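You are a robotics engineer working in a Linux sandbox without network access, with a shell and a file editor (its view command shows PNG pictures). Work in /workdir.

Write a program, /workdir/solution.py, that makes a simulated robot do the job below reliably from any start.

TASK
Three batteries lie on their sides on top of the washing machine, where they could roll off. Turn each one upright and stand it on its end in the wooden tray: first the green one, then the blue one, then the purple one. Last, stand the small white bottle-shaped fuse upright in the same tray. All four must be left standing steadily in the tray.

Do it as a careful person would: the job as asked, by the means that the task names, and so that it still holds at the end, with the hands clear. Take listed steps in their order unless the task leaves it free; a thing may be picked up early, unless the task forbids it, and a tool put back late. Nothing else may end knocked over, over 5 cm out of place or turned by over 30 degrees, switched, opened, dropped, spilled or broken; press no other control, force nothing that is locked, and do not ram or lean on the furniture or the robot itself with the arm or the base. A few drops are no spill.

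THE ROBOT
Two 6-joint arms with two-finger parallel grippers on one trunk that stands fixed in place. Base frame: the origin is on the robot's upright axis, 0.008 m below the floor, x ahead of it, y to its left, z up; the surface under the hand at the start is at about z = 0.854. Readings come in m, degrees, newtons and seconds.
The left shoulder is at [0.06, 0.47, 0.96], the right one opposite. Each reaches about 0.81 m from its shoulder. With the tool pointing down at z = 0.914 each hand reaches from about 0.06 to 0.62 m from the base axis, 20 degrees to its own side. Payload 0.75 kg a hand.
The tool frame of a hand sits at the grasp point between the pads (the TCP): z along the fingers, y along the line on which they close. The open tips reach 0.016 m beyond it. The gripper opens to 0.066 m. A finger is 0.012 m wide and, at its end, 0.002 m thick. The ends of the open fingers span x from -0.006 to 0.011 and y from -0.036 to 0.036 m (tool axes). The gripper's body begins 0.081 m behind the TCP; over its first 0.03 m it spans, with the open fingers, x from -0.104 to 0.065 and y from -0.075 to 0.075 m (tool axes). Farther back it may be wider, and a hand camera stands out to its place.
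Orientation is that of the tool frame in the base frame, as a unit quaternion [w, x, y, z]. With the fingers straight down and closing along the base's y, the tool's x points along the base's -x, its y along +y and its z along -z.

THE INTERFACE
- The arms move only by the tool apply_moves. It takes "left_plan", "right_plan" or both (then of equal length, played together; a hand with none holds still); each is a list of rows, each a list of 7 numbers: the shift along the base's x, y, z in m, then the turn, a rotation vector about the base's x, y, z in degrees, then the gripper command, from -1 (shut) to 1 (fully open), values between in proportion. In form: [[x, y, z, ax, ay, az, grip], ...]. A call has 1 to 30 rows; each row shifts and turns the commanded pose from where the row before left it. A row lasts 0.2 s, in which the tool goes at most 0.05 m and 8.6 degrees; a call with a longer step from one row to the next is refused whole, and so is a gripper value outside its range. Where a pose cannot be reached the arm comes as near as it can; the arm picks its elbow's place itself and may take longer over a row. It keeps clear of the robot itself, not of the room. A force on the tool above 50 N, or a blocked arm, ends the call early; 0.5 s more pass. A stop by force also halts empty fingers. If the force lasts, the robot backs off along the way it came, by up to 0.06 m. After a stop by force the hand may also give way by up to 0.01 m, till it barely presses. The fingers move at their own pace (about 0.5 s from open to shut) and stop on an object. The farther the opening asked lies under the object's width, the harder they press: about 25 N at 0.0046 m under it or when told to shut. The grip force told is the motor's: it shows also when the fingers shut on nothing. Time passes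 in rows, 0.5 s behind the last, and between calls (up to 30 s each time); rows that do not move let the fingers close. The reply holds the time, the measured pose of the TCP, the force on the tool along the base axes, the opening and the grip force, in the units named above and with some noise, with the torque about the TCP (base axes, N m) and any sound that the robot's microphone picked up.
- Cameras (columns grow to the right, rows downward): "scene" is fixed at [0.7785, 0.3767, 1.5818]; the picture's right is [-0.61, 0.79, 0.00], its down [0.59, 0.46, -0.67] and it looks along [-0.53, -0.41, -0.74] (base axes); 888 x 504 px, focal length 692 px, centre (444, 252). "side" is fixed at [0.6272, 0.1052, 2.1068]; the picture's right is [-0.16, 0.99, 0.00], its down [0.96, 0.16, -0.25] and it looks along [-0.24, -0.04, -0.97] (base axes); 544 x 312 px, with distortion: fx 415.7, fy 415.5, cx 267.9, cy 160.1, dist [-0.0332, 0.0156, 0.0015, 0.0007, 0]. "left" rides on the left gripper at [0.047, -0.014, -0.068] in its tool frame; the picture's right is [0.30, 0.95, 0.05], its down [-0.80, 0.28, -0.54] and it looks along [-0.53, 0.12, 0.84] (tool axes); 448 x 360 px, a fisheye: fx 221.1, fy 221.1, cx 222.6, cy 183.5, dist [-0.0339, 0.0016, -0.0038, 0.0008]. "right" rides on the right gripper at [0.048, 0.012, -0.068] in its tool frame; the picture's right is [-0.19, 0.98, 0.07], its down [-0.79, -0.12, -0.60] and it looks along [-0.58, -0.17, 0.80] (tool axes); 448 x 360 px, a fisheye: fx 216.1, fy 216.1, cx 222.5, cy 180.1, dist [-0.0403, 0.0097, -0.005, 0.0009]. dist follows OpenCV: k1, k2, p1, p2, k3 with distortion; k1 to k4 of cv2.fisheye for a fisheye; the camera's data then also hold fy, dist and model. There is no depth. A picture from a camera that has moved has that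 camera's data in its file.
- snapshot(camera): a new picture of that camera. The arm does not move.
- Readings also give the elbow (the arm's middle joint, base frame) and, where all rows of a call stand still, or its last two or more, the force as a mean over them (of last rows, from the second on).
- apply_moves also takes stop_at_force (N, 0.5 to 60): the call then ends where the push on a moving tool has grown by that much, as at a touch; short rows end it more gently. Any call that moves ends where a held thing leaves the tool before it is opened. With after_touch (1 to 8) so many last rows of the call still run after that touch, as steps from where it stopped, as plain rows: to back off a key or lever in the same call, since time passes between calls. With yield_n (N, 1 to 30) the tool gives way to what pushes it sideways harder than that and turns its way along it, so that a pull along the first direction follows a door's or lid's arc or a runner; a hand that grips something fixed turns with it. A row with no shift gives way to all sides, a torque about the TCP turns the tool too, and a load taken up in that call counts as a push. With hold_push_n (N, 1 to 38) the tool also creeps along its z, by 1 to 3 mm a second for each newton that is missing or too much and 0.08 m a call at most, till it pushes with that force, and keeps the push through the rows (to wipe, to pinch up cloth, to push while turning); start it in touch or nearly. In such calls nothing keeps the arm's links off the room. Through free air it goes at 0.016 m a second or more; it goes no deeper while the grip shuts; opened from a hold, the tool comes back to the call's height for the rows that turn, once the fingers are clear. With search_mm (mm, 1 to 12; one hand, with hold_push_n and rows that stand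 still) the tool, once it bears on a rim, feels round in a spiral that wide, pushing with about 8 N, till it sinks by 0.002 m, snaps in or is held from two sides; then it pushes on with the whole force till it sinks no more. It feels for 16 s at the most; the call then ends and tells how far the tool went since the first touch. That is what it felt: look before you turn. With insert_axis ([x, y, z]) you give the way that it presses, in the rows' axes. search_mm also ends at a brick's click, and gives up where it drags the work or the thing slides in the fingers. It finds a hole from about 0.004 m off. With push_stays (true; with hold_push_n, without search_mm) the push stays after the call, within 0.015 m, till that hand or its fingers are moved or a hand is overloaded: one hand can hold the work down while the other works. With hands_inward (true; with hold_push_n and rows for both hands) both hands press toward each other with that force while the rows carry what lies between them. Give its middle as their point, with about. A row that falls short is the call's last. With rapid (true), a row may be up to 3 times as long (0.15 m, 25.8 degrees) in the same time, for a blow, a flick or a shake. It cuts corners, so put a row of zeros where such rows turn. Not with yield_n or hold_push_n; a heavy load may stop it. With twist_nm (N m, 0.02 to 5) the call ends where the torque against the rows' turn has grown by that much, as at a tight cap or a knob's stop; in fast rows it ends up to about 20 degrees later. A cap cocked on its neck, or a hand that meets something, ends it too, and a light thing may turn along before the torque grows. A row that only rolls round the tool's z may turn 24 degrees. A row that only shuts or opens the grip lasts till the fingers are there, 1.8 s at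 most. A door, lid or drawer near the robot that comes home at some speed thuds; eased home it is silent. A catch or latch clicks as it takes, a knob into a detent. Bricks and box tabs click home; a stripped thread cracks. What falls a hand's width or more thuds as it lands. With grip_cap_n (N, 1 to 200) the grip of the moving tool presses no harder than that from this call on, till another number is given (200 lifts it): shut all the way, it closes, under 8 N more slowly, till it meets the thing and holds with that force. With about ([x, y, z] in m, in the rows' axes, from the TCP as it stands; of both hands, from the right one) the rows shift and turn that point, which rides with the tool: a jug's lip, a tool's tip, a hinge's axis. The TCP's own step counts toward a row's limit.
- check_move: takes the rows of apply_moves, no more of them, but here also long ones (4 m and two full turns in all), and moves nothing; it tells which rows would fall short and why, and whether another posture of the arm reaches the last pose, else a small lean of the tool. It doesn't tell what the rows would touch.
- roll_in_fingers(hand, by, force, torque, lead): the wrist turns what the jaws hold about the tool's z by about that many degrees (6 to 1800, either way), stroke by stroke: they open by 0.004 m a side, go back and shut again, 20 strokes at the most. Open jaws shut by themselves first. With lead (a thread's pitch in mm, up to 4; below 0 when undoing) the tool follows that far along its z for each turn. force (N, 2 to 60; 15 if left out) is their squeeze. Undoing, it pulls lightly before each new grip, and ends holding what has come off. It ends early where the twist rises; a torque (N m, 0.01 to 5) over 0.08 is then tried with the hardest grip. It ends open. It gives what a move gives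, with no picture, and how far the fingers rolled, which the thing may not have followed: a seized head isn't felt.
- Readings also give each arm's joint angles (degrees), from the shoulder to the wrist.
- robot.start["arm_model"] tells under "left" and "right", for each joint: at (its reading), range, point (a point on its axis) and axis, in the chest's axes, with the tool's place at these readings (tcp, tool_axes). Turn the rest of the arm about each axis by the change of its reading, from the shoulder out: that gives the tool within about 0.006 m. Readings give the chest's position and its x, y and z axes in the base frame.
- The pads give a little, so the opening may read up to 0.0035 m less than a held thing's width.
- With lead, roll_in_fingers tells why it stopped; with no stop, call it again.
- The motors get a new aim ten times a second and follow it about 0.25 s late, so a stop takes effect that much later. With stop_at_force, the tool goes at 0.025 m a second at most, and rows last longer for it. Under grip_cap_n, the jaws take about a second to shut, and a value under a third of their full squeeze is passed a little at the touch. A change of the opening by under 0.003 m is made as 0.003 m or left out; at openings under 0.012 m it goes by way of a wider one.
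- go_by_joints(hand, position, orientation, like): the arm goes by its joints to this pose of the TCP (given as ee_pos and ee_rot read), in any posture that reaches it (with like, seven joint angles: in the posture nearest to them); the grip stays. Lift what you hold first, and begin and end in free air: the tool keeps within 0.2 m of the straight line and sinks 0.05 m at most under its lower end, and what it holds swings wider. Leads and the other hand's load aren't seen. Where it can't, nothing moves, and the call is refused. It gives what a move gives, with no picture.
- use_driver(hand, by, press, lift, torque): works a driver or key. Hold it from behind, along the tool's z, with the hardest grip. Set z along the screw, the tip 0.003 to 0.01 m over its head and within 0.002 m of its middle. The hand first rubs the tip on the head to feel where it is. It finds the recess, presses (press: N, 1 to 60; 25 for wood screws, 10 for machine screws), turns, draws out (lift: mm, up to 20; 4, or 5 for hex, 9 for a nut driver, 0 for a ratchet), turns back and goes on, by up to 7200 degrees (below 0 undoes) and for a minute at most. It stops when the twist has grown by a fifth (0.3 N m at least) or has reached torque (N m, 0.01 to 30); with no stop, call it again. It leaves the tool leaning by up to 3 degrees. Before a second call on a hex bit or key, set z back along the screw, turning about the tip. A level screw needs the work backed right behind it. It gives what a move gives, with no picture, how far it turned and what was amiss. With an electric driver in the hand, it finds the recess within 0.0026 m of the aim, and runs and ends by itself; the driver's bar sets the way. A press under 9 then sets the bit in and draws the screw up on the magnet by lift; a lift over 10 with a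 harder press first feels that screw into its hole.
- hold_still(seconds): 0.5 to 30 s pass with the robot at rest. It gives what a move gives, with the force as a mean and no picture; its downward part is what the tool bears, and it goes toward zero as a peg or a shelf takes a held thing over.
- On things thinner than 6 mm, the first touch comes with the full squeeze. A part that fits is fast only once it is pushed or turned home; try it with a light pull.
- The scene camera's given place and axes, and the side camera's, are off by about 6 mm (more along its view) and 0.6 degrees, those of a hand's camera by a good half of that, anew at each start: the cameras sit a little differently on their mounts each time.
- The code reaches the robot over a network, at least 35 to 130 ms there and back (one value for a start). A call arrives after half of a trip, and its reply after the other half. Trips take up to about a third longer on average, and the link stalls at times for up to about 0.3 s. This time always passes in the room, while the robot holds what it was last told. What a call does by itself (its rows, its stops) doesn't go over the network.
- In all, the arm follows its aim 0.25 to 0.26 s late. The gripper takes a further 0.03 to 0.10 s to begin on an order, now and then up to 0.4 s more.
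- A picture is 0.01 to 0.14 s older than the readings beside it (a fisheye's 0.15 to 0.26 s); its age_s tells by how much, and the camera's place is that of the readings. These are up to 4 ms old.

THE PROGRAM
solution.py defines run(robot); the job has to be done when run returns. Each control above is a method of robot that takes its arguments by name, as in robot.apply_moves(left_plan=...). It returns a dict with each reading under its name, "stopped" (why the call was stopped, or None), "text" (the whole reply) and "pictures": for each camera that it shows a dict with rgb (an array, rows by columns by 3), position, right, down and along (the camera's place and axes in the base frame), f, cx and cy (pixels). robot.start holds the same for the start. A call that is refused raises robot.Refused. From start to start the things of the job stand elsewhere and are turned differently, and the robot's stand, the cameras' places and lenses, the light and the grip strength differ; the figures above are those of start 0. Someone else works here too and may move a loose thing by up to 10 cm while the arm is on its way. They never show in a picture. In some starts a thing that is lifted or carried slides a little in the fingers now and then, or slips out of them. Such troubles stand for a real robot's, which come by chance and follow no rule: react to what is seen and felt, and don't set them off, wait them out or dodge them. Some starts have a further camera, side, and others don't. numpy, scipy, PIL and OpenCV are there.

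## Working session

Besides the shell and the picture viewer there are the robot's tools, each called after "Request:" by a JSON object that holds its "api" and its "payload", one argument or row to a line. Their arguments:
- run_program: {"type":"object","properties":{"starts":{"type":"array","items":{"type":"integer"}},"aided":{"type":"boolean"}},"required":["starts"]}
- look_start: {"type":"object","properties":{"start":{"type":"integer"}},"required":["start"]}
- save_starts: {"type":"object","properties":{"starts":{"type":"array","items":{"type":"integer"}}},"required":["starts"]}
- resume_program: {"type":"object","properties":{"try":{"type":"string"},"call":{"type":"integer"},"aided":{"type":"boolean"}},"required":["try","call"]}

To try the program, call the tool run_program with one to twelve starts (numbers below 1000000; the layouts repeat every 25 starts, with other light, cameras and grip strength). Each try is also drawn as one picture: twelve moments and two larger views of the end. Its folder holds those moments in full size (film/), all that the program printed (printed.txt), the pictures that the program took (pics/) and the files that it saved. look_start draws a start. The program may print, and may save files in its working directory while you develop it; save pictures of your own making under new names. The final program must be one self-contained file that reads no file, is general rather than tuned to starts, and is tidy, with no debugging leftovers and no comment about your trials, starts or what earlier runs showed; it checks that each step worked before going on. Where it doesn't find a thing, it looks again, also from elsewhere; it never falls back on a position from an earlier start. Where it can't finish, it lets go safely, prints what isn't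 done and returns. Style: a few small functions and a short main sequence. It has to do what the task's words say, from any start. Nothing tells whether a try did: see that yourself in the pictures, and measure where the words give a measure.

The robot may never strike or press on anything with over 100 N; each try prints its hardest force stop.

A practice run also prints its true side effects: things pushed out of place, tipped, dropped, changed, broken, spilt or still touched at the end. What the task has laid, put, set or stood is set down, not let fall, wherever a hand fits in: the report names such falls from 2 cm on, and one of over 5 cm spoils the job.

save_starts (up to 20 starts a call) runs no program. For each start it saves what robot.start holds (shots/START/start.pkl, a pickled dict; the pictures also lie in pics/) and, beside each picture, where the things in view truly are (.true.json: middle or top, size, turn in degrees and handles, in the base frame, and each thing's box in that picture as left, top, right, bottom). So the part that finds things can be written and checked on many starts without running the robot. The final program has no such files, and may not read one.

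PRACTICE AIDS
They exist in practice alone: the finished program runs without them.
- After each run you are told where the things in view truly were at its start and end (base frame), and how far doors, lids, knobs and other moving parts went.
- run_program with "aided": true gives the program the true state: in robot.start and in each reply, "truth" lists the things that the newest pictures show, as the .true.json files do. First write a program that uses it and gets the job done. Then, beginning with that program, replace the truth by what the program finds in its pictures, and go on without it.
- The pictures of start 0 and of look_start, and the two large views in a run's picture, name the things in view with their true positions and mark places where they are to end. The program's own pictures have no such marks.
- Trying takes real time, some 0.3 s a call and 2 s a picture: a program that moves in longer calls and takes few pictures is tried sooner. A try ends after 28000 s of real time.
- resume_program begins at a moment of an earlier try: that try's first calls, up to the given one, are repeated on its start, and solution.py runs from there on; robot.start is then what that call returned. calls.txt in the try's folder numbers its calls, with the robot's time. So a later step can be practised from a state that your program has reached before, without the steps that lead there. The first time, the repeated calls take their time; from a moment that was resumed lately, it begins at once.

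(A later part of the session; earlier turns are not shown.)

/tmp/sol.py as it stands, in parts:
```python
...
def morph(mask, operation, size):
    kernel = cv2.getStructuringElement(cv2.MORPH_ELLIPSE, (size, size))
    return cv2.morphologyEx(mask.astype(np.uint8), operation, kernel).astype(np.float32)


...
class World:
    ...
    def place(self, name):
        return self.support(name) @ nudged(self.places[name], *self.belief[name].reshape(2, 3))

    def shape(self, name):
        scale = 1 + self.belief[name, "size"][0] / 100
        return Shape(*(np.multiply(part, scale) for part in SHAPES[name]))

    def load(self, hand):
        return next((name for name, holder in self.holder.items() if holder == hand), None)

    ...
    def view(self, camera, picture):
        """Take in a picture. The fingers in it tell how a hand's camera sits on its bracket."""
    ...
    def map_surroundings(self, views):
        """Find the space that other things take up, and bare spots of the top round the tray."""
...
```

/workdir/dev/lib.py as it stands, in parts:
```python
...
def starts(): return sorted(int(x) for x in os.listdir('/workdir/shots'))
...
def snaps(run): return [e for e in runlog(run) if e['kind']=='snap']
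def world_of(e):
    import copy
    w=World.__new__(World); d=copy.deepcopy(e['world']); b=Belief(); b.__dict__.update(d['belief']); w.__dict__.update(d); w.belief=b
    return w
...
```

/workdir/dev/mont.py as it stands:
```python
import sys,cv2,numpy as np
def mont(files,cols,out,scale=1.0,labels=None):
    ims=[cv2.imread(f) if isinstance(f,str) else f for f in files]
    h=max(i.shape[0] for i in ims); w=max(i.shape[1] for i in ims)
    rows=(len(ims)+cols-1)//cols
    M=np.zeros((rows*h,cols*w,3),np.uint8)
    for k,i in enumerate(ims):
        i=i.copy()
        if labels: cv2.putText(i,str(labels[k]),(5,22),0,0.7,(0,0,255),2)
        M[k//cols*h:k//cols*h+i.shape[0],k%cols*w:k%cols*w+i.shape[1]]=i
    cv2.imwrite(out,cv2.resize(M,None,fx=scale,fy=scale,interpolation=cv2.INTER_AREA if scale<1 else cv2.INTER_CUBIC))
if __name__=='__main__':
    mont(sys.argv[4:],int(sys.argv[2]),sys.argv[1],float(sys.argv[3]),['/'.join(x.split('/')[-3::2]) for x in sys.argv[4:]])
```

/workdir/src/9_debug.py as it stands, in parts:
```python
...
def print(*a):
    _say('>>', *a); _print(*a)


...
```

View /workdir/pics/b.png

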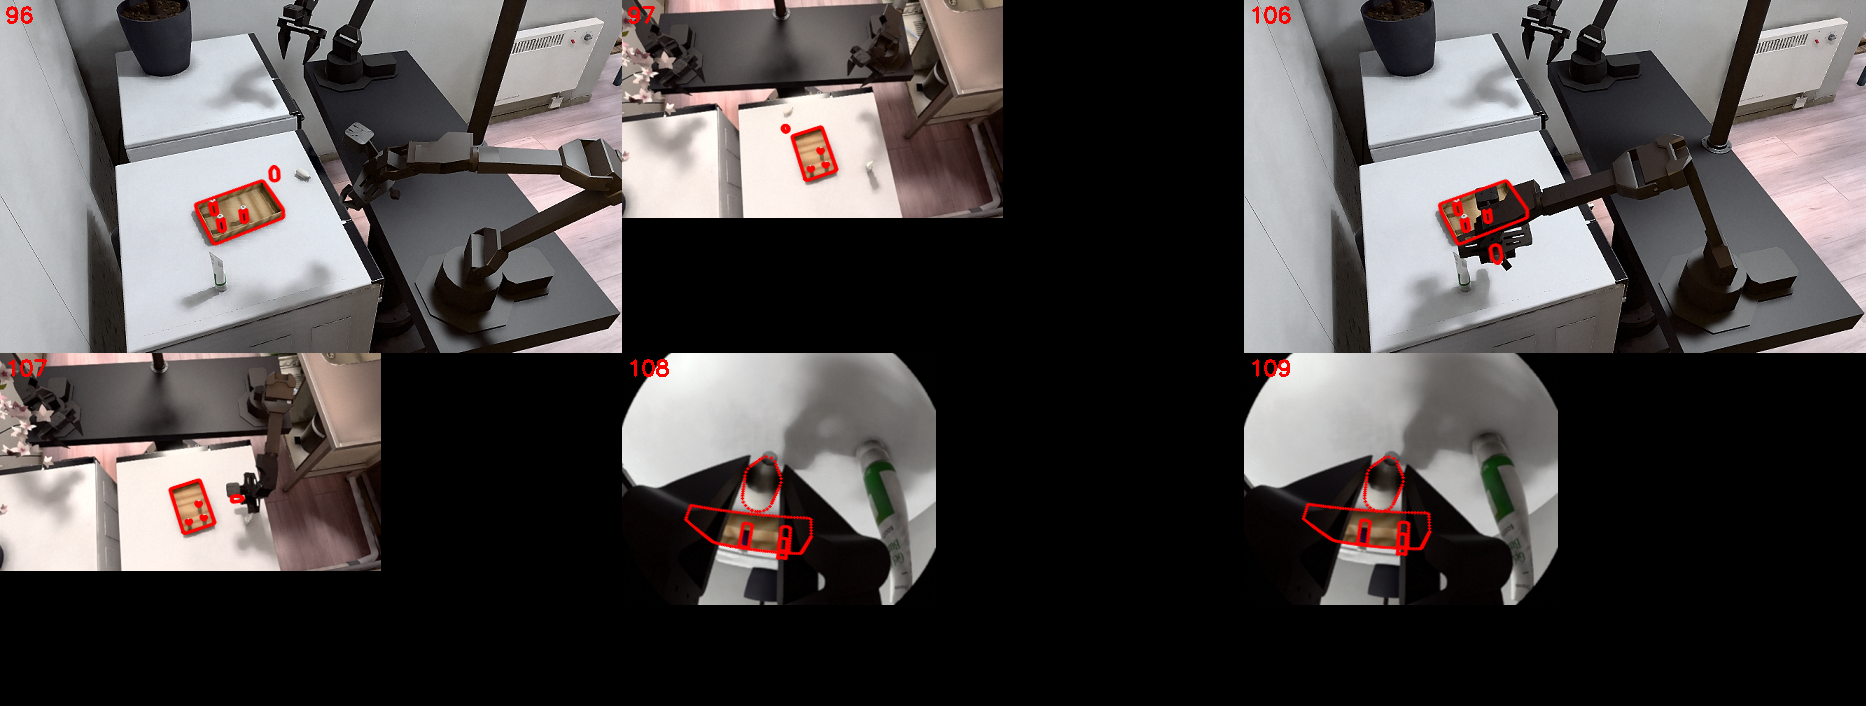

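View /workdir/pics/a.png

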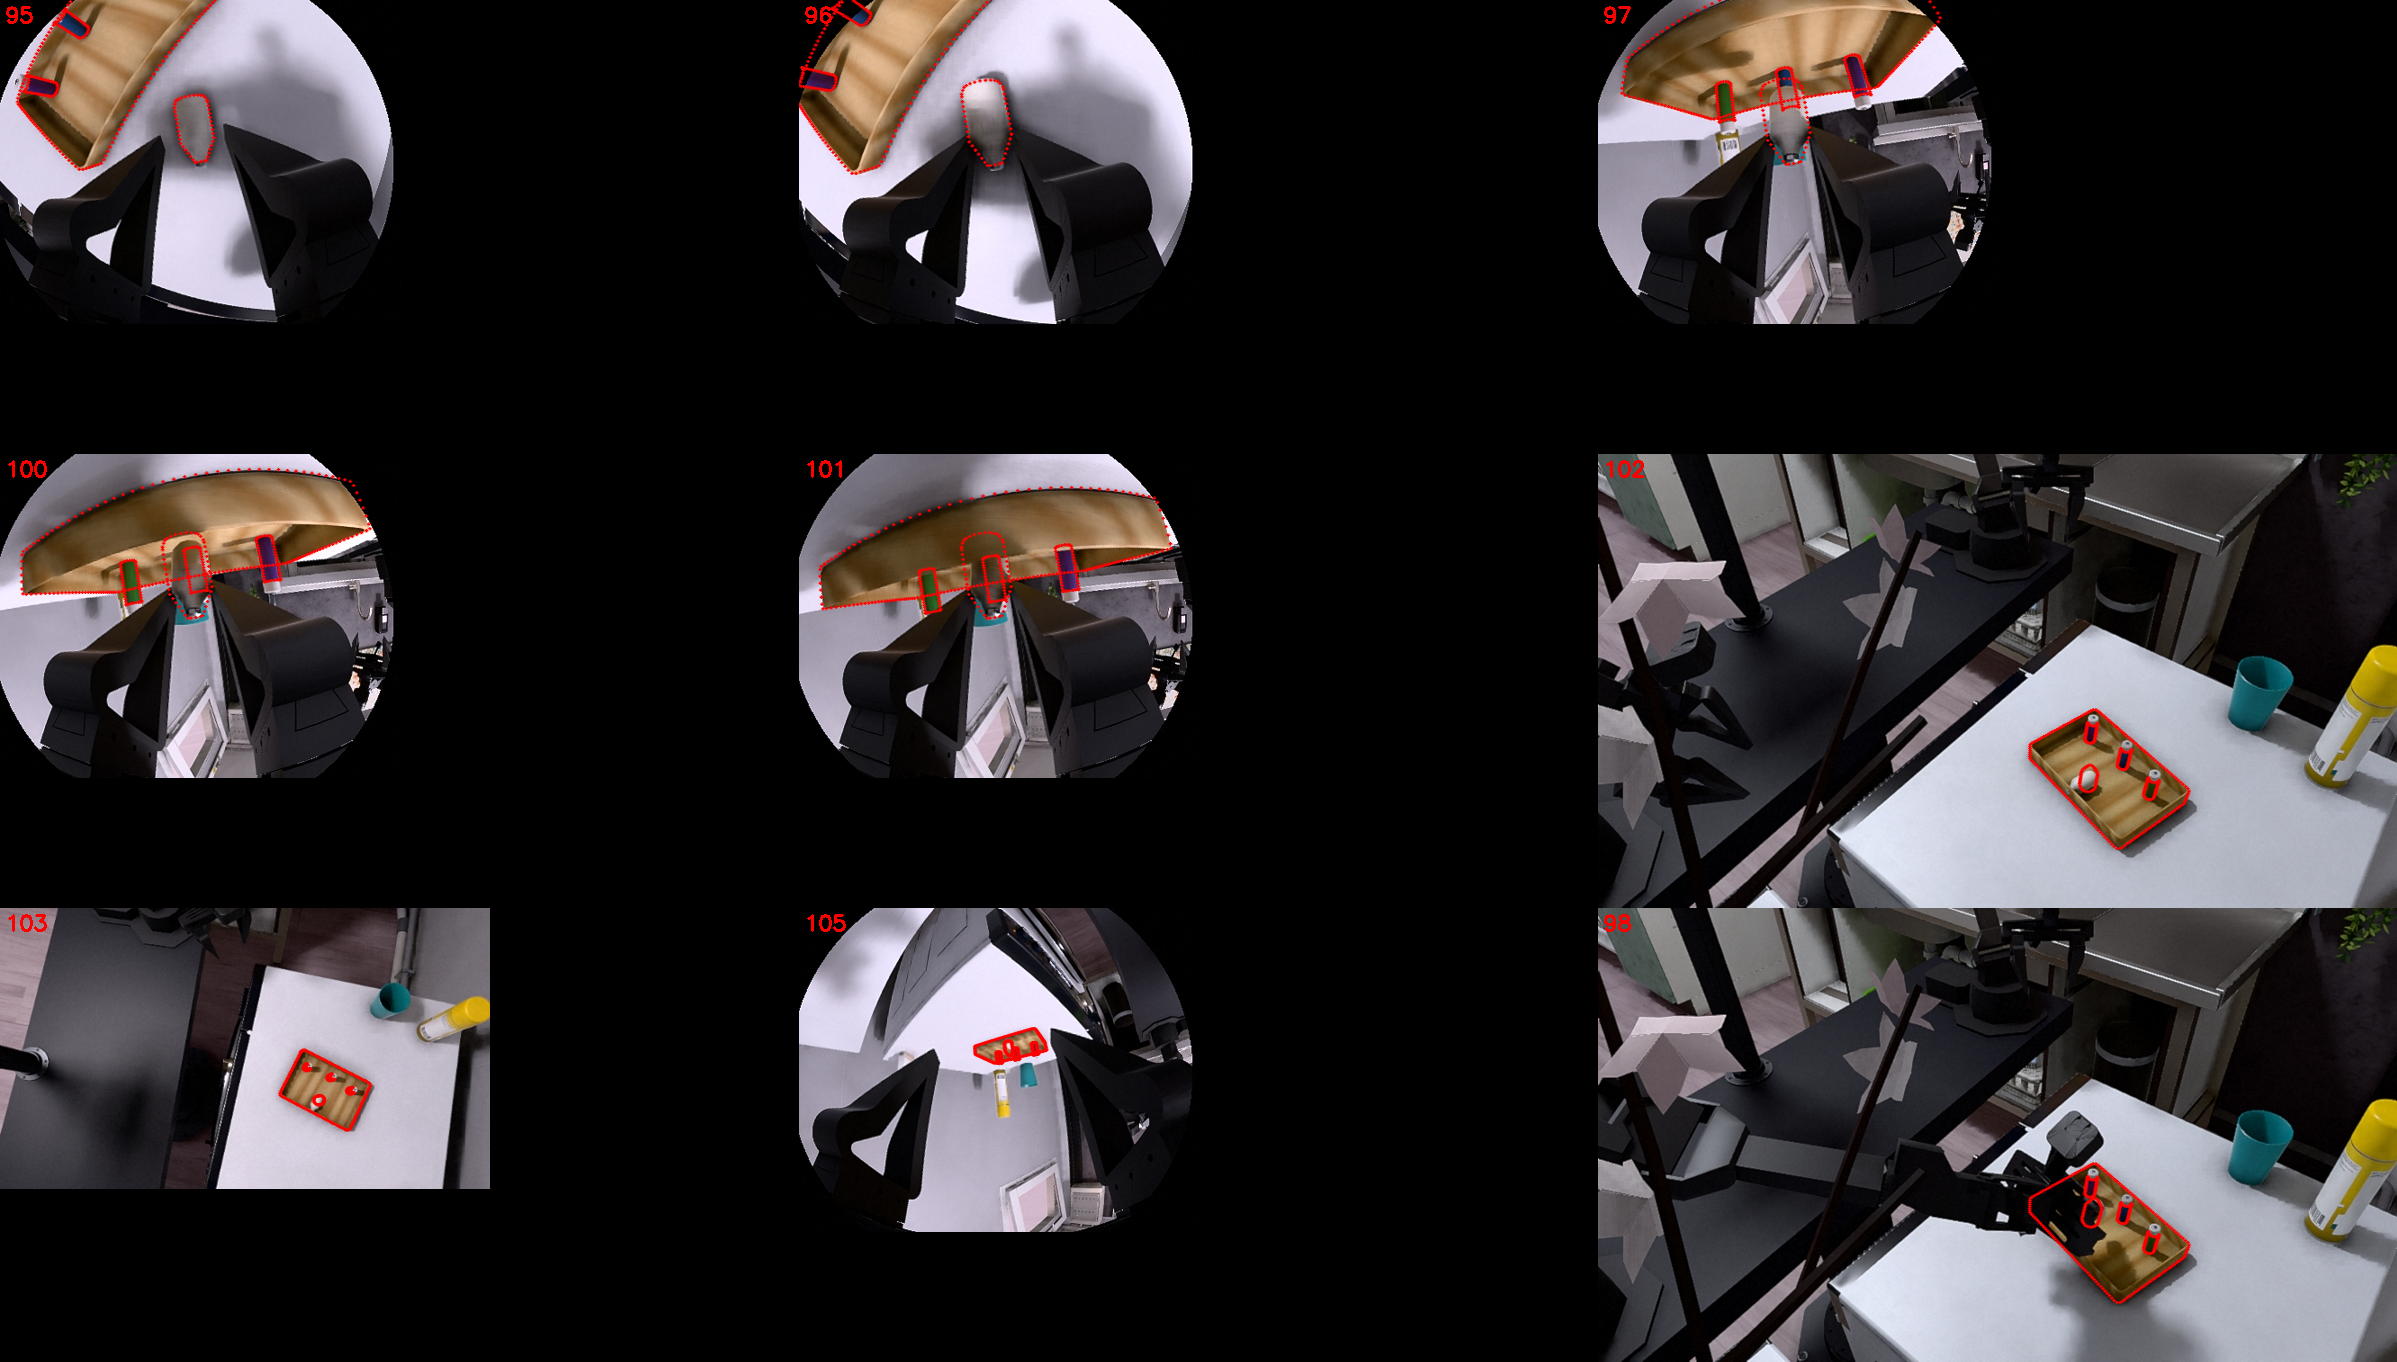

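```bash
cd /workdir && cat dev/lib.py dev/t18.py; ls shots | tr '\n' ' '; ls runs/012_start100 runs/012_start100/pics | head -20; python3 - <<'E'
import json,glob,collections
C=collections.defaultdict(list)
for d in sorted(glob.glob('shots/*')):
    seen={}
    for f in glob.glob(d+'/pics/*.true.json'):
        j=json.load(open(f))
        for t in (j if isinstance(j,list) else j.get('things',j)):
            seen[t['name']]=t
    if d.endswith('/34'): print(seen)
    for n,t in seen.items(): C[n].append(d[6:])
for n,l in C.items(): print(n,len(l),l[:6])
E
```

```text
import sys,glob,pickle,json,types,os
import numpy as np, cv2
sys.path.insert(0,'/workdir/dev')
from mont import mont
np.set_printoptions(precision=2,suppress=True,linewidth=200,formatter={'float':lambda x:'%5.1f'%x})
src=''.join(open(f).read() for f in sorted(glob.glob('/workdir/src/[0-8]*.py')))
open('/tmp/sol.py','w').write(src+'\nHOOKS={}\ndef DEBUG(k,l):\n    if k in HOOKS: HOOKS[k](l)\n')
sys.path.insert(0,'/tmp')
import sol
from sol import *
def truth(i):
    tr=json.load(open(f'/workdir/shots/{i%25}/pics/000_scene.true.json'))['things']; o={}
    for nm,t in zip(CELLS,[t for t in tr if 'cell' in t['name']]):
        h=t['yaw']-90; a=np.array([np.cos(np.radians(h)),np.sin(np.radians(h))]); o[nm]=(np.array(t['centre'][:2])*1000-5.65*a,h)
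    t=[t for t in tr if 'tray' in t['name'] and 'centre' in t][0]; o['tray']=(np.array(t['centre'][:2])*1000,t['yaw']+90); o['top']=t['foot_top_z'][0]*1000
    t=[t for t in tr if 'fuse' in t['name']][0]; o['fuse']=(np.array(t['centre'][:2])*1000,0)
    return o
def start(i): return pickle.load(open(f'/workdir/shots/{i}/start.pkl','rb'))
def starts(): return sorted(int(x) for x in os.listdir('/workdir/shots'))
def cached(i):
    d=pickle.load(open('/tmp/w%d.pkl'%(i//20),'rb'))[i]; s=start(i); w=World(s); w.__dict__.update(d)
    return w,[w.view(c,p) for c,p in sorted(s['pictures'].items(),key=lambda a:a[0] in SIDE)]
def runlog(run):
    f=glob.glob(f'/workdir/runs/{run}/log.pkl')[0]
    L=pickle.load(open(f,'rb'))
    for e in L:
        if e['kind']=='snap': e['picture']['rgb']=cv2.imdecode(e['picture']['rgb'],1)
    return L
def snaps(run): return [e for e in runlog(run) if e['kind']=='snap']
def world_of(e):
    import copy
    w=World.__new__(World); d=copy.deepcopy(e['world']); b=Belief(); b.__dict__.update(d['belief']); w.__dict__.update(d); w.belief=b
    return w
def overlay(w,v,rgb,k=2):
    im=cv2.resize(rgb[...,::-1],None,fx=k,fy=k,interpolation=cv2.INTER_CUBIC)
    for n in w.places:
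        hull=apply(inv(w.eye(v.camera))@w.place(n),w.shape(n).hull)
        for p in v.pixels(v.outline(n,hull)[0]@hull):
            if abs(p).max()<2000: cv2.circle(im,tuple(np.int32((p+.5)*k*8-4).tolist()),8,(0,0,255),-1,cv2.LINE_AA,3)
    return im
def true_near(e,p,kind):
    c=[t for t in e['truth'] or [] if kind in t['name'] and 'centre' in t]
    return min(c,key=lambda t:norm(np.array(t['centre'])*1000-p)) if c else None
from lib import *
G=[]
HOOKS['guess']=lambda l:G.append((l['name'],nudged(l['guess'],l['shifts'][l['scores'].argmax()]),l['scores'].max(),l['weight']))
for run in sorted(x.split('/')[-1] for a in sys.argv[1:] for x in glob.glob('/workdir/runs/'+a)):
    S=snaps(run); o={n:[] for n in ORDER}
    for i,e in enumerate(S):
        if e['camera']!='scene' or e['where']!='survey': continue
        w=world_of(e)
        if run=='011_start24' and i>30: w.put('fuse',w.resting('fuse',(425,-67),0,True))
        V=[w.view(x['camera'],x['picture']) for x in S[i:i+len(w.mounts)]]; T=sum([x['truth'] for x in S[i:i+len(w.mounts)]],[]); G.clear()
        miss=w.find_all(V,[n for n in('tray',*ORDER) if n not in w.holder])
        for n in ORDER:
            if n in w.holder: continue
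            def ok(p):
                t=true_near(dict(truth=T),p[:3,3],'fuse' if n=='fuse' else 'cell')
                return t is not None and norm(np.array(t['centre'])*1000-p[:3,3])<16 and is_upright(p)==(np.diff(t['foot_top_z'])[0]>.035)
            g=[(ok(p),s) for m,p,s,_ in G if m==n]
            o[n].append((max([s for k,s in g if k],default=0),max([s for k,s in g if not k],default=0),i,n in miss))
    print(run,' | '.join('%s %.1f/%.1f#%d%s'%(n[0],*min(v,key=lambda a:a[0]/max(a[1],.8))[:3],''.join(' MISS%d'%a[2] for a in v if a[3])) for n,v in o.items()),flush=True)
0 1 10 11 12 13 14 15 16 17 18 19 2 20 21 22 23 24 25 26 27 28 29 3 30 31 32 33 34 35 36 37 38 39 4 5 6 7 8 9 runs/012_start100:
calls.txt
film
film.png
log.pkl
pics
printed.txt
solution.py
trace.txt

runs/012_start100/pics:
000_left.json
000_left.png
000_right.json
000_right.png
000_scene.json
000_scene.png
000_side.json
000_side.png
004_scene.json
{'rechargeable cell': {'name': 'rechargeable cell', 'centre': [0.401, 0.353, 0.846], 'size': [0.014, 0.049, 0.014], 'yaw': -130.0, 'tilt': 0, 'foot_top_z': [0.839, 0.853], 'box': [228, 97, 259, 120]}, 'peg tray': {'name': 'peg tray', 'centre': [0.515, 0.126, 0.851], 'size': [0.13, 0.19, 0.025], 'yaw': -75.0, 'tilt': 0, 'foot_top_z': [0.839, 0.864], 'box': [50, 76, 146, 189]}, 'recycling stand': {'name': 'recycling stand', 'centre': [-2.001, -1.622, 0.343], 'size': [0.74, 0.35, 0.7], 'yaw': -84.0, 'tilt': 0, 'foot_top_z': [-0.007, 0.693]}, 'bottle fuse': {'name': 'bottle fuse', 'centre': [0.353, -0.022, 0.86], 'size': [0.022, 0.022, 0.042], 'yaw': -61.0, 'tilt': 0, 'foot_top_z': [0.839, 0.881], 'box': [25, 33, 55, 63]}, 'washing machine power button': {'name': 'washing machine power button', 'centre': [0.263, -0.109, 0.793], 'handles': [[0.259, -0.109,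 0.793]], 'moves': 'slides', 'axis': [1.0, 0.08, 0.0], 'now': -0.0, 'shut_open': [0.0, 0.003]}, 'washing machine program dial': {'name': 'washing machine program dial', 'centre': [0.237, 0.122, 0.79], 'handles': [[0.229, 0.121, 0.79]], 'moves': 'turns', 'axis': [1.0, 0.08, 0.0], 'pivot': [0.247, 0.123, 0.79], 'now': -24.0, 'shut_open': [-120.0, 120.0], 'box': [125, -27, 155, -8]}, 'washing machine start button': {'name': 'washing machine start button', 'centre': [0.266, -0.148, 0.793], 'handles': [[0.263, -0.149, 0.793]], 'moves': 'slides', 'axis': [1.0, 0.08, 0.0], 'now': -0.0, 'shut_open': [0.0, 0.003]}, 'gel for burns tube': {'name': 'gel for burns tube', 'centre': [0.586, 0.339, 0.895], 'size': [0.04, 0.026, 0.112], 'yaw': -52.0, 'tilt': 0, 'foot_top_z': [0.839, 0.951], 'box': [187, 191, 211, 244]}, 'soap drawer': {'name': 'soap drawer', 'centre': [0.324, 0.312, 0.771], 'handles': [[0.218, 0.306, 0.765]], 'moves': 'slides', 'axis': [-1.0, -0.08, 0.0], 'now': 0.0, 'shut_open': [0.0, 0.19], 'box': [222, -10, 273, 4]}}
rechargeable cell 40 ['0', '1', '10', '11', '12', '13']
peg tray 40 ['0', '1', '10', '11', '12', '13']
bottle fuse 40 ['0', '1', '10', '11', '12', '13']
washing machine power button 40 ['0', '1', '10', '11', '12', '13']
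washing machine start button 38 ['0', '1', '11', '12', '13', '14']
washing machine program dial 40 ['0', '1', '10', '11', '12', '13']
soap drawer 40 ['0', '1', '10', '11', '12', '13']
dryer water tank 15 ['0', '10', '13', '15', '18', '20']
beaker 13 ['1', '13', '19', '2', '23', '26']
artificial blossom tree 3 ['10', '3', '35']
tumble dryer program dial 3 ['10', '3', '35']
lid 7 ['11', '15', '17', '19', '26', '33']
furniture polish can 2 ['11', '17']
box of plasters 2 ['15', '18']
stain powder tub 2 ['15', '19']
recycling stand 6 ['29', '32', '34', '37', '38', '7']
tumble dryer start button 1 ['3']
fabric softener 2 ['33', '8']
gel for burns tube 2 ['34', '9']
```

Request:
{"api": "save_starts", "payload": {
  "starts": [100,101,102,103,104,105,106,107,108,124,40,41,42,44,45,46,47,48,49,59]
}}

```text
shots/100: start.pkl, pics/000_scene.true.json, pics/000_right.true.json, pics/000_left.true.json, pics/000_side.true.json
shots/101: start.pkl, pics/000_scene.true.json, pics/000_right.true.json, pics/000_left.true.json, pics/000_side.true.json
shots/102: start.pkl, pics/000_scene.true.json, pics/000_right.true.json, pics/000_left.true.json, pics/000_side.true.json
shots/103: start.pkl, pics/000_scene.true.json, pics/000_right.true.json, pics/000_left.true.json, pics/000_side.true.json
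shots/104: start.pkl, pics/000_scene.true.json, pics/000_right.true.json, pics/000_left.true.json, pics/000_side.true.json
shots/105: start.pkl, pics/000_scene.true.json, pics/000_right.true.json, pics/000_left.true.json, pics/000_side.true.json
shots/106: start.pkl, pics/000_scene.true.json, pics/000_right.true.json, pics/000_left.true.json, pics/000_side.true.json
shots/107: start.pkl, pics/000_scene.true.json, pics/000_right.true.json, pics/000_left.true.json, pics/000_side.true.json
shots/108: start.pkl, pics/000_scene.true.json, pics/000_right.true.json, pics/000_left.true.json, pics/000_side.true.json
shots/124: start.pkl, pics/000_scene.true.json, pics/000_right.true.json, pics/000_left.true.json, pics/000_side.true.json
shots/40: start.pkl, pics/000_scene.true.json, pics/000_right.true.json, pics/000_left.true.json, pics/000_side.true.json
shots/41: start.pkl, pics/000_scene.true.json, pics/000_right.true.json, pics/000_left.true.json, pics/000_side.true.json
shots/42: start.pkl, pics/000_scene.true.json, pics/000_right.true.json, pics/000_left.true.json, pics/000_side.true.json
shots/44: start.pkl, pics/000_scene.true.json, pics/000_right.true.json, pics/000_left.true.json, pics/000_side.true.json
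shots/45: start.pkl, pics/000_scene.true.json, pics/000_right.true.json, pics/000_left.true.json, pics/000_side.true.json
shots/46: start.pkl, pics/000_scene.true.json, pics/000_right.true.json, pics/000_left.true.json, pics/000_side.true.json
shots/47: start.pkl, pics/000_scene.true.json, pics/000_right.true.json, pics/000_left.true.json, pics/000_side.true.json
shots/48: start.pkl, pics/000_scene.true.json, pics/000_right.true.json, pics/000_left.true.json, pics/000_side.true.json
shots/49: start.pkl, pics/000_scene.true.json, pics/000_right.true.json, pics/000_left.true.json, pics/000_side.true.json
shots/59: start.pkl, pics/000_scene.true.json, pics/000_right.true.json, pics/000_left.true.json, pics/000_side.true.json
```

```bash
cd /workdir && python3 - <<'E'
import json,glob,collections
for d in sorted(glob.glob('shots/*'),key=lambda d:(int(d[6:])%25,int(d[6:]))):
    seen={}
    for f in glob.glob(d+'/pics/*.true.json'):
        for t in json.load(open(f))['things']: seen[t['name']]=t
    tr=seen['peg tray']; top=tr['foot_top_z'][0]
    o=[(n,t['centre'][:2],round(t['foot_top_z'][1]-top,3)) for n,t in seen.items() if 'foot_top_z' in t and n not in('peg tray','bottle fuse','rechargeable cell') and abs(t['centre'][0]-.6)<.5 and abs(t['centre'][1])<.7]
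    if o or seen['bottle fuse']['size'][2]<.035: print(d[6:],'tray',tr['centre'][:2],o,seen['bottle fuse']['size'][2])
E
```

```text
0 tray [0.528, 0.064] [('dryer water tank', [0.451, -0.444], -0.016)] 0.042
100 tray [0.528, 0.064] [('beaker', [0.749, 0.291], 0.095), ('dryer water tank', [0.451, -0.444], -0.016)] 0.042
1 tray [0.547, 0.039] [('beaker', [0.673, 0.27], 0.095)] 0.042
26 tray [0.547, 0.039] [('beaker', [0.673, 0.27], 0.095), ('lid', [0.799, 0.226], 0.215)] 0.042
101 tray [0.547, 0.039] [('beaker', [0.673, 0.27], 0.095), ('lid', [0.799, 0.226], 0.215)] 0.042
2 tray [0.498, 0.043] [('beaker', [0.703, 0.219], 0.095)] 0.042
27 tray [0.498, 0.043] [('dryer water tank', [0.412, -0.454], -0.016), ('beaker', [0.73, 0.002], 0.095)] 0.042
102 tray [0.498, 0.043] [('beaker', [0.73, 0.002], 0.095), ('dryer water tank', [0.412, -0.454], -0.016)] 0.042
3 tray [0.66, -0.081] [('dryer water tank', [0.473, -0.566], -0.016), ('artificial blossom tree', [0.562, -0.666], 1.254)] 0.042
4 tray [0.538, 0.009] [('beaker', [0.712, 0.147], 0.096)] 0.042
104 tray [0.538, 0.009] [('gel for burns tube', [0.685, -0.191], 0.112), ('lid', [0.747, -0.1], 0.216), ('furniture polish can', [0.747, -0.1], 0.195), ('dryer water tank', [0.436, -0.487], -0.016)] 0.042
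6 tray [0.538, 0.083] [('beaker', [0.613, 0.305], 0.095)] 0.042
31 tray [0.538, 0.083] [('beaker', [0.613, 0.305], 0.095)] 0.042
106 tray [0.538, 0.083] [('beaker', [0.613, 0.305], 0.095), ('gel for burns tube', [0.754, 0.229], 0.112), ('dryer water tank', [0.454, -0.438], -0.016)] 0.042
7 tray [0.537, 0.038] [('beaker', [0.692, 0.244], 0.095), ('dryer water tank', [0.421, -0.475], -0.016)] 0.042
32 tray [0.537, 0.038] [('dryer water tank', [0.421, -0.475], -0.016), ('beaker', [0.692, 0.244], 0.095)] 0.042
107 tray [0.537, 0.038] [('beaker', [0.692, 0.244], 0.095)] 0.042
8 tray [0.543, 0.096] [('lid', [0.693, 0.311], 0.267), ('fabric softener', [0.693, 0.311], 0.263)] 0.042
33 tray [0.543, 0.096] [('lid', [0.693, 0.31], 0.267), ('fabric softener', [0.693, 0.31], 0.263)] 0.042
108 tray [0.543, 0.096] [('lid', [0.693, 0.31], 0.267), ('fabric softener', [0.693, 0.31], 0.263), ('dryer water tank', [0.425, -0.405], -0.016)] 0.042
9 tray [0.515, 0.126] [('gel for burns tube', [0.586, 0.339], 0.112)] 0.042
34 tray [0.515, 0.126] [('gel for burns tube', [0.586, 0.339], 0.112)] 0.042
59 tray [0.515, 0.126] [('gel for burns tube', [0.586, 0.339], 0.112)] 0.042
10 tray [0.545, -0.029] [('dryer water tank', [0.376, -0.518], -0.016), ('artificial blossom tree', [0.465, -0.618], 1.254)] 0.042
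35 tray [0.545, -0.029] [('dryer water tank', [0.376, -0.518], -0.016), ('artificial blossom tree', [0.465, -0.618], 1.254)] 0.042
11 tray [0.535, 0.075] [('lid', [0.778, 0.231], 0.215), ('furniture polish can', [0.778, 0.231], 0.195)] 0.042
13 tray [0.608, 0.047] [('beaker', [0.704, 0.275], 0.096), ('dryer water tank', [0.437, -0.452], -0.016)] 0.042
38 tray [0.608, 0.047] [('beaker', [0.704, 0.275], 0.096), ('dryer water tank', [0.437, -0.452], -0.016)] 0.042
39 tray [0.541, -0.043] [('dryer water tank', [0.379, -0.532], -0.016)] 0.042
15 tray [0.561, 0.083] [('box of plasters', [0.647, 0.304], 0.105), ('dryer water tank', [0.443, -0.427], -0.016), ('lid', [0.771, -0.134], 0.12), ('stain powder tub', [0.771, -0.134], 0.116)] 0.042
40 tray [0.561, 0.083] [('box of plasters', [0.647, 0.304], 0.105)] 0.042
41 tray [0.548, 0.091] [('lid', [0.752, -0.093], 0.216), ('furniture polish can', [0.752, -0.093], 0.195), ('dryer water tank', [0.455, -0.423], -0.016)] 0.042
17 tray [0.594, 0.041] [('lid', [0.625, 0.238], 0.215), ('furniture polish can', [0.625, 0.238], 0.195)] 0.042
42 tray [0.594, 0.041] [('lid', [0.625, 0.238], 0.215), ('furniture polish can', [0.625, 0.238], 0.195)] 0.042
18 tray [0.574, -0.069] [('box of plasters', [0.786, -0.214], 0.105), ('dryer water tank', [0.416, -0.57], -0.016)] 0.042
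19 tray [0.551, 0.036] [('beaker', [0.704, 0.213], 0.095), ('lid', [0.747, -0.163], 0.128), ('stain powder tub', [0.747, -0.163], 0.124)] 0.042
20 tray [0.524, -0.013] [('dryer water tank', [0.383, -0.51], -0.016)] 0.042
45 tray [0.524, -0.013] [('dryer water tank', [0.383, -0.511], -0.016)] 0.042
21 tray [0.527, 0.049] [('dryer water tank', [0.434, -0.448], -0.016)] 0.042
46 tray [0.527, 0.049] [('dryer water tank', [0.434, -0.448], -0.016)] 0.042
22 tray [0.527, 0.057] [('dryer water tank', [0.387, -0.433], -0.016)] 0.042
47 tray [0.527, 0.057] [('dryer water tank', [0.387, -0.433], -0.016), ('beaker', [0.682, 0.298], 0.096)] 0.042
23 tray [0.571, -0.026] [('beaker', [0.686, 0.184], 0.096)] 0.042
48 tray [0.571, -0.026] [('beaker', [0.686, 0.184], 0.096)] 0.042
49 tray [0.567, 0.036] [('beaker', [0.759, -0.138], 0.095)] 0.042
124 tray [0.567, 0.036] [('beaker', [0.759, -0.138], 0.095)] 0.042
```

```bash
cd /workdir && cat > dev/t21.py <<'E'
from lib import *
KINDS=('beaker','polish','plasters','tub','softener')
def clutter(i):
    seen={}
    for f in glob.glob(f'/workdir/shots/{i}/pics/*.true.json'):
        for t in json.load(open(f))['things']: seen[t['name']]=t
    return [t for n,t in seen.items() if any(k in n for k in KINDS)]
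def cases():
    f='/tmp/cases21.pkl'
    if os.path.exists(f): return pickle.load(open(f,'rb'))
    o=[]
    for run in sorted(x.split('/')[-1] for x in glob.glob('/workdir/runs/01[0-3]_*')+glob.glob('/workdir/runs/009_*')):
        i=int(run.split('start')[1])
        if i not in starts(): continue
        S=snaps(run); I=[k for k,e in enumerate(S) if e['camera']=='scene' and e['where']=='survey']
        for k in (I[1],I[-2]):
            n=len(S[k]['world']['mounts'])
            if k+n<len(S): o.append((run,i,k,S[k:k+n],dict(world=dict(S[k+n]['world'],reading=S[k]['world']['reading']))))
    pickle.dump(o,open(f,'wb')); return o
if __name__=='__main__':
  ims=[]
  for run,i,k,S,e in cases():
    w=world_of(e); V=[w.view(x['camera'],x['picture']) for x in S]; w.map_surroundings(V)
    C=clutter(i); c=w.clutter; far=np.ones(len(c),bool); s=''
    for t in C:
        d=norm(c[:,:2]-np.array(t['centre'][:2])*1000,axis=1); far&=d>100
        s+=' %s %.0f/%.0f'%(t['name'].split()[-1],np.max(c[d<45,2]+c[d<45,3]-w.top,initial=0),t['size'][2]*1000)
    ph=c[far]
    print(run,k,len(V),s,'| phantoms',len(ph),*([ph[:,:3].min(0).round(),ph[:,:3].max(0).round(),'to tray %.0f'%norm(ph[:,:2]-w.place('tray')[:2,3],axis=1).min()] if len(ph) else []),'spots',len(w.bare_spots),flush=True)
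E
cd dev && time python3 t21.py
```

```text
009_start1 14 4  beaker 125/95 | phantoms 6 [754.0 198.0 880.0] [814.0 222.0 1030.0] to tray 269 spots 69
009_start1 59 4  beaker 125/95 | phantoms 7 [754.0 198.0 880.0] [814.0 222.0 1030.0] to tray 270 spots 68
009_start3 14 4  | phantoms 26 [502.0 294.0 972.0] [610.0 342.0 1122.0] to tray 380 spots 69
009_start3 74 4  | phantoms 14 [502.0 294.0 996.0] [586.0 342.0 1121.0] to tray 386 spots 68
009_start4 14 4  beaker 125/95 | phantoms 11 [502.0 -102.0 875.0] [826.0 354.0 1050.0] to tray 204 spots 46
009_start4 59 4  beaker 125/95 | phantoms 6 [502.0 -102.0 875.0] [742.0 354.0 1050.0] to tray 204 spots 47
009_start6 14 4  beaker 125/95 | phantoms 17 [754.0  18.0 1002.0] [826.0  54.0 1052.0] to tray 219 spots 64
009_start6 54 4  beaker 125/95 | phantoms 15 [754.0  18.0 1003.0] [814.0  54.0 1053.0] to tray 220 spots 65
010_start10 14 4  | phantoms 23 [766.0 -18.0 874.0] [850.0  18.0 949.0] to tray 219 spots 55
010_start10 54 4  | phantoms 23 [766.0 -18.0 874.0] [850.0  18.0 949.0] to tray 219 spots 56
010_start11 14 4  can 225/195 | phantoms 74 [742.0 -246.0 871.0] [862.0 -114.0 946.0] to tray 296 spots 71
010_start11 58 4  can 225/195 | phantoms 77 [742.0 -246.0 871.0] [874.0 -114.0 946.0] to tray 295 spots 71
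010_start12 14 4  | phantoms 20 [502.0  66.0 880.0] [814.0 378.0 1080.0] to tray 217 spots 61
010_start12 51 4  | phantoms 22 [502.0  54.0 880.0] [814.0 378.0 1080.0] to tray 217 spots 62
010_start13 14 4  beaker 125/95 | phantoms 40 [622.0   6.0 901.0] [874.0 438.0 1126.0] to tray 217 spots 66
010_start13 203 4  beaker 125/95 | phantoms 46 [622.0   6.0 901.0] [874.0 438.0 1126.0] to tray 235 spots 40
010_start14 14 4  | phantoms 67 [694.0 114.0 874.0] [814.0 210.0 949.0] to tray 241 spots 65
010_start14 44 4  | phantoms 68 [694.0 114.0 874.0] [814.0 210.0 949.0] to tray 233 spots 67
010_start15 14 4  plasters 0/105 tub 0/117 | phantoms 0 spots 67
010_start15 44 4  plasters 0/105 tub 50/117 | phantoms 0 spots 68
010_start16 14 4  | phantoms 1 [766.0 -90.0 901.0] [766.0 -90.0 901.0] to tray 283 spots 65
010_start16 54 4  | phantoms 1 [766.0 -90.0 901.0] [766.0 -90.0 901.0] to tray 282 spots 66
010_start7 14 4  beaker 125/95 | phantoms 0 spots 63
010_start7 64 4  beaker 125/95 | phantoms 0 spots 62
010_start8 14 4  softener 300/263 | phantoms 51 [754.0   6.0 877.0] [874.0  78.0 952.0] to tray 212 spots 59
010_start8 44 4  softener 300/263 | phantoms 51 [742.0   6.0 877.0] [874.0  78.0 952.0] to tray 206 spots 58
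010_start9 14 4  tube 0/112 | phantoms 0 spots 68
010_start9 69 4  tube 0/112 | phantoms 0 spots 68
011_start11 14 4  can 225/195 | phantoms 75 [742.0 -246.0 871.0] [862.0 -114.0 946.0] to tray 296 spots 72
011_start11 63 4  can 225/195 | phantoms 75 [742.0 -246.0 871.0] [874.0 -114.0 946.0] to tray 296 spots 72
011_start13 14 4  beaker 125/95 | phantoms 41 [622.0   6.0 901.0] [874.0 438.0 1126.0] to tray 218 spots 66
011_start13 70 4  beaker 125/95 | phantoms 42 [622.0   6.0 901.0] [874.0 438.0 1126.0] to tray 214 spots 66
011_start17 14 4  can 250/195 | phantoms 76 [754.0 -246.0 915.0] [874.0 138.0 1040.0] to tray 215 spots 52
011_start17 56 4  can 250/195 | phantoms 75 [754.0 -246.0 914.0] [874.0 138.0 1039.0] to tray 216 spots 51
011_start18 14 4  plasters 0/105 | phantoms 11 [502.0 282.0 873.0] [574.0 306.0 923.0] to tray 353 spots 62
011_start18 70 4  plasters 0/105 | phantoms 9 [502.0 282.0 873.0] [562.0 306.0 923.0] to tray 353 spots 62
011_start19 14 4  beaker 125/95 tub 150/124 | phantoms 2 [538.0  66.0 875.0] [742.0 342.0 875.0] to tray 189 spots 55
011_start19 70 4  beaker 125/95 tub 150/124 | phantoms 3 [562.0  66.0 875.0] [742.0 342.0 875.0] to tray 189 spots 55
011_start20 14 4  | phantoms 0 spots 71
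011_start20 91 4  | phantoms 0 spots 72
011_start21 14 4  | phantoms 52 [742.0 -234.0 873.0] [826.0 -114.0 948.0] to tray 277 spots 69
011_start21 56 4  | phantoms 47 [742.0 -198.0 873.0] [826.0 -114.0 948.0] to tray 277 spots 70
011_start22 14 4  | phantoms 102 [646.0 -126.0 880.0] [838.0 330.0 955.0] to tray 233 spots 67
011_start22 56 4  | phantoms 102 [646.0 -126.0 880.0] [838.0 330.0 955.0] to tray 234 spots 66
011_start23 14 4  beaker 125/95 | phantoms 12 [766.0  -6.0 1045.0] [826.0  30.0 1045.0] to tray 207 spots 59
011_start23 84 4  beaker 125/95 | phantoms 13 [766.0  -6.0 1045.0] [826.0  42.0 1045.0] to tray 208 spots 58
011_start24 14 4  | phantoms 52 [718.0 -198.0 868.0] [814.0 -114.0 943.0] to tray 221 spots 67
011_start24 42 4  | phantoms 52 [718.0 -198.0 868.0] [814.0 -114.0 943.0] to tray 220 spots 66
012_start100 14 4  beaker 125/95 | phantoms 0 spots 71
012_start100 53 4  beaker 125/95 | phantoms 0 spots 70
012_start101 14 4  beaker 125/95 | phantoms 20 [502.0 186.0 880.0] [874.0 342.0 1080.0] to tray 279 spots 57
012_start101 73 4  beaker 125/95 | phantoms 21 [502.0 186.0 880.0] [874.0 342.0 1055.0] to tray 279 spots 56
012_start102 14 4  beaker 125/95 | phantoms 119 [670.0 -210.0 900.0] [874.0 282.0 950.0] to tray 231 spots 63
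012_start102 73 4  beaker 125/95 | phantoms 94 [670.0 -210.0 900.0] [874.0 270.0 950.0] to tray 232 spots 63
012_start103 14 4  | phantoms 0 spots 65
012_start103 86 4  | phantoms 0 spots 66
012_start104 14 4  tube 0/112 can 225/195 | phantoms 57 [502.0 114.0 876.0] [814.0 378.0 1126.0] to tray 189 spots 52
012_start104 66 4  tube 0/112 can 225/195 | phantoms 50 [502.0 114.0 876.0] [754.0 354.0 951.0] to tray 189 spots 50
012_start105 14 4  | phantoms 0 spots 69
012_start105 53 4  | phantoms 0 spots 69
012_start106 14 4  beaker 125/95 tube 50/112 | phantoms 17 [766.0   6.0 878.0] [862.0 102.0 1053.0] to tray 230 spots 65
012_start106 66 4  beaker 125/95 tube 50/112 | phantoms 17 [766.0   6.0 903.0] [862.0 102.0 1053.0] to tray 230 spots 67
012_start107 14 4  beaker 125/95 | phantoms 0 spots 65
012_start107 79 4  beaker 125/95 | phantoms 0 spots 65
012_start108 14 4  softener 300/263 | phantoms 48 [754.0   6.0 875.0] [862.0 138.0 950.0] to tray 214 spots 59
012_start108 53 4  softener 300/263 | phantoms 50 [754.0   6.0 875.0] [862.0 138.0 950.0] to tray 214 spots 61
012_start124 14 4  beaker 125/95 | phantoms 0 spots 65
012_start124 69 4  beaker 125/95 | phantoms 0 spots 66
013_start25 14 4  | phantoms 50 [718.0 234.0 881.0] [838.0 318.0 956.0] to tray 279 spots 73
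013_start25 74 4  | phantoms 48 [718.0 258.0 931.0] [826.0 330.0 956.0] to tray 286 spots 71
013_start26 14 4  beaker 125/95 | phantoms 18 [766.0 198.0 880.0] [874.0 282.0 1080.0] to tray 272 spots 64
013_start26 88 4  beaker 125/95 | phantoms 12 [766.0 198.0 880.0] [874.0 282.0 1055.0] to tray 272 spots 65
013_start27 14 4  beaker 125/95 | phantoms 120 [502.0 -270.0 876.0] [826.0 366.0 1126.0] to tray 224 spots 63
013_start27 102 4  beaker 125/95 | phantoms 95 [670.0 -222.0 926.0] [826.0 258.0 951.0] to tray 226 spots 64
013_start29 14 4  | phantoms 77 [670.0 -210.0 875.0] [874.0 186.0 1050.0] to tray 180 spots 58
013_start29 79 4  | phantoms 70 [670.0 -186.0 875.0] [850.0 186.0 1050.0] to tray 180 spots 59
013_start30 14 4  | phantoms 0 spots 69
013_start30 81 4  | phantoms 0 spots 69
013_start31 14 4  beaker 125/95 | phantoms 13 [766.0  18.0 1053.0] [814.0  54.0 1053.0] to tray 233 spots 67
013_start31 109 4  beaker 125/95 | phantoms 14 [514.0  18.0 978.0] [826.0 342.0 1053.0] to tray 232 spots 65
013_start34 14 4  tube 0/112 | phantoms 0 spots 71
013_start34 146 4  tube 0/112 | phantoms 0 spots 71
013_start37 14 4  | phantoms 13 [754.0  66.0 880.0] [874.0 174.0 1055.0] to tray 218 spots 65
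013_start37 95 4  | phantoms 15 [754.0  78.0 880.0] [874.0 174.0 1055.0] to tray 219 spots 64
real	0m47.799s
user	0m46.366s
sys	0m1.546s
```

```bash
cd /workdir/dev && cat > t22.py <<'E'
from t21 import *
ims=[]
for run,i,k,S,e in cases():
    if k==14 and run in sys.argv[1:]:
        w=world_of(e)
        for x in S:
            v=w.view(x['camera'],x['picture']); im=x['picture']['rgb'][...,::-1].copy()
            g=np.hypot(*np.gradient(v.shade)); busy=morph(g>0.035,cv2.MORPH_CLOSE,15)
            im2=im.copy(); im2[busy>0,2]=255; im2[v.like['vivid']>0,1]=255
            ims.append(cv2.resize(np.vstack([im,im2]),None,fx=300/im.shape[0],fy=300/im.shape[0],interpolation=cv2.INTER_AREA))
rows=[np.hstack(ims[i:i+4]) for i in range(0,len(ims),4)]
W=max(r.shape[1] for r in rows)
cv2.imwrite('/workdir/pics/a.png',np.vstack([np.pad(r,((0,0),(0,W-r.shape[1]),(0,0))) for r in rows]))
E
python3 t22.py 010_start15 012_start104
```

```text
(no output)
```

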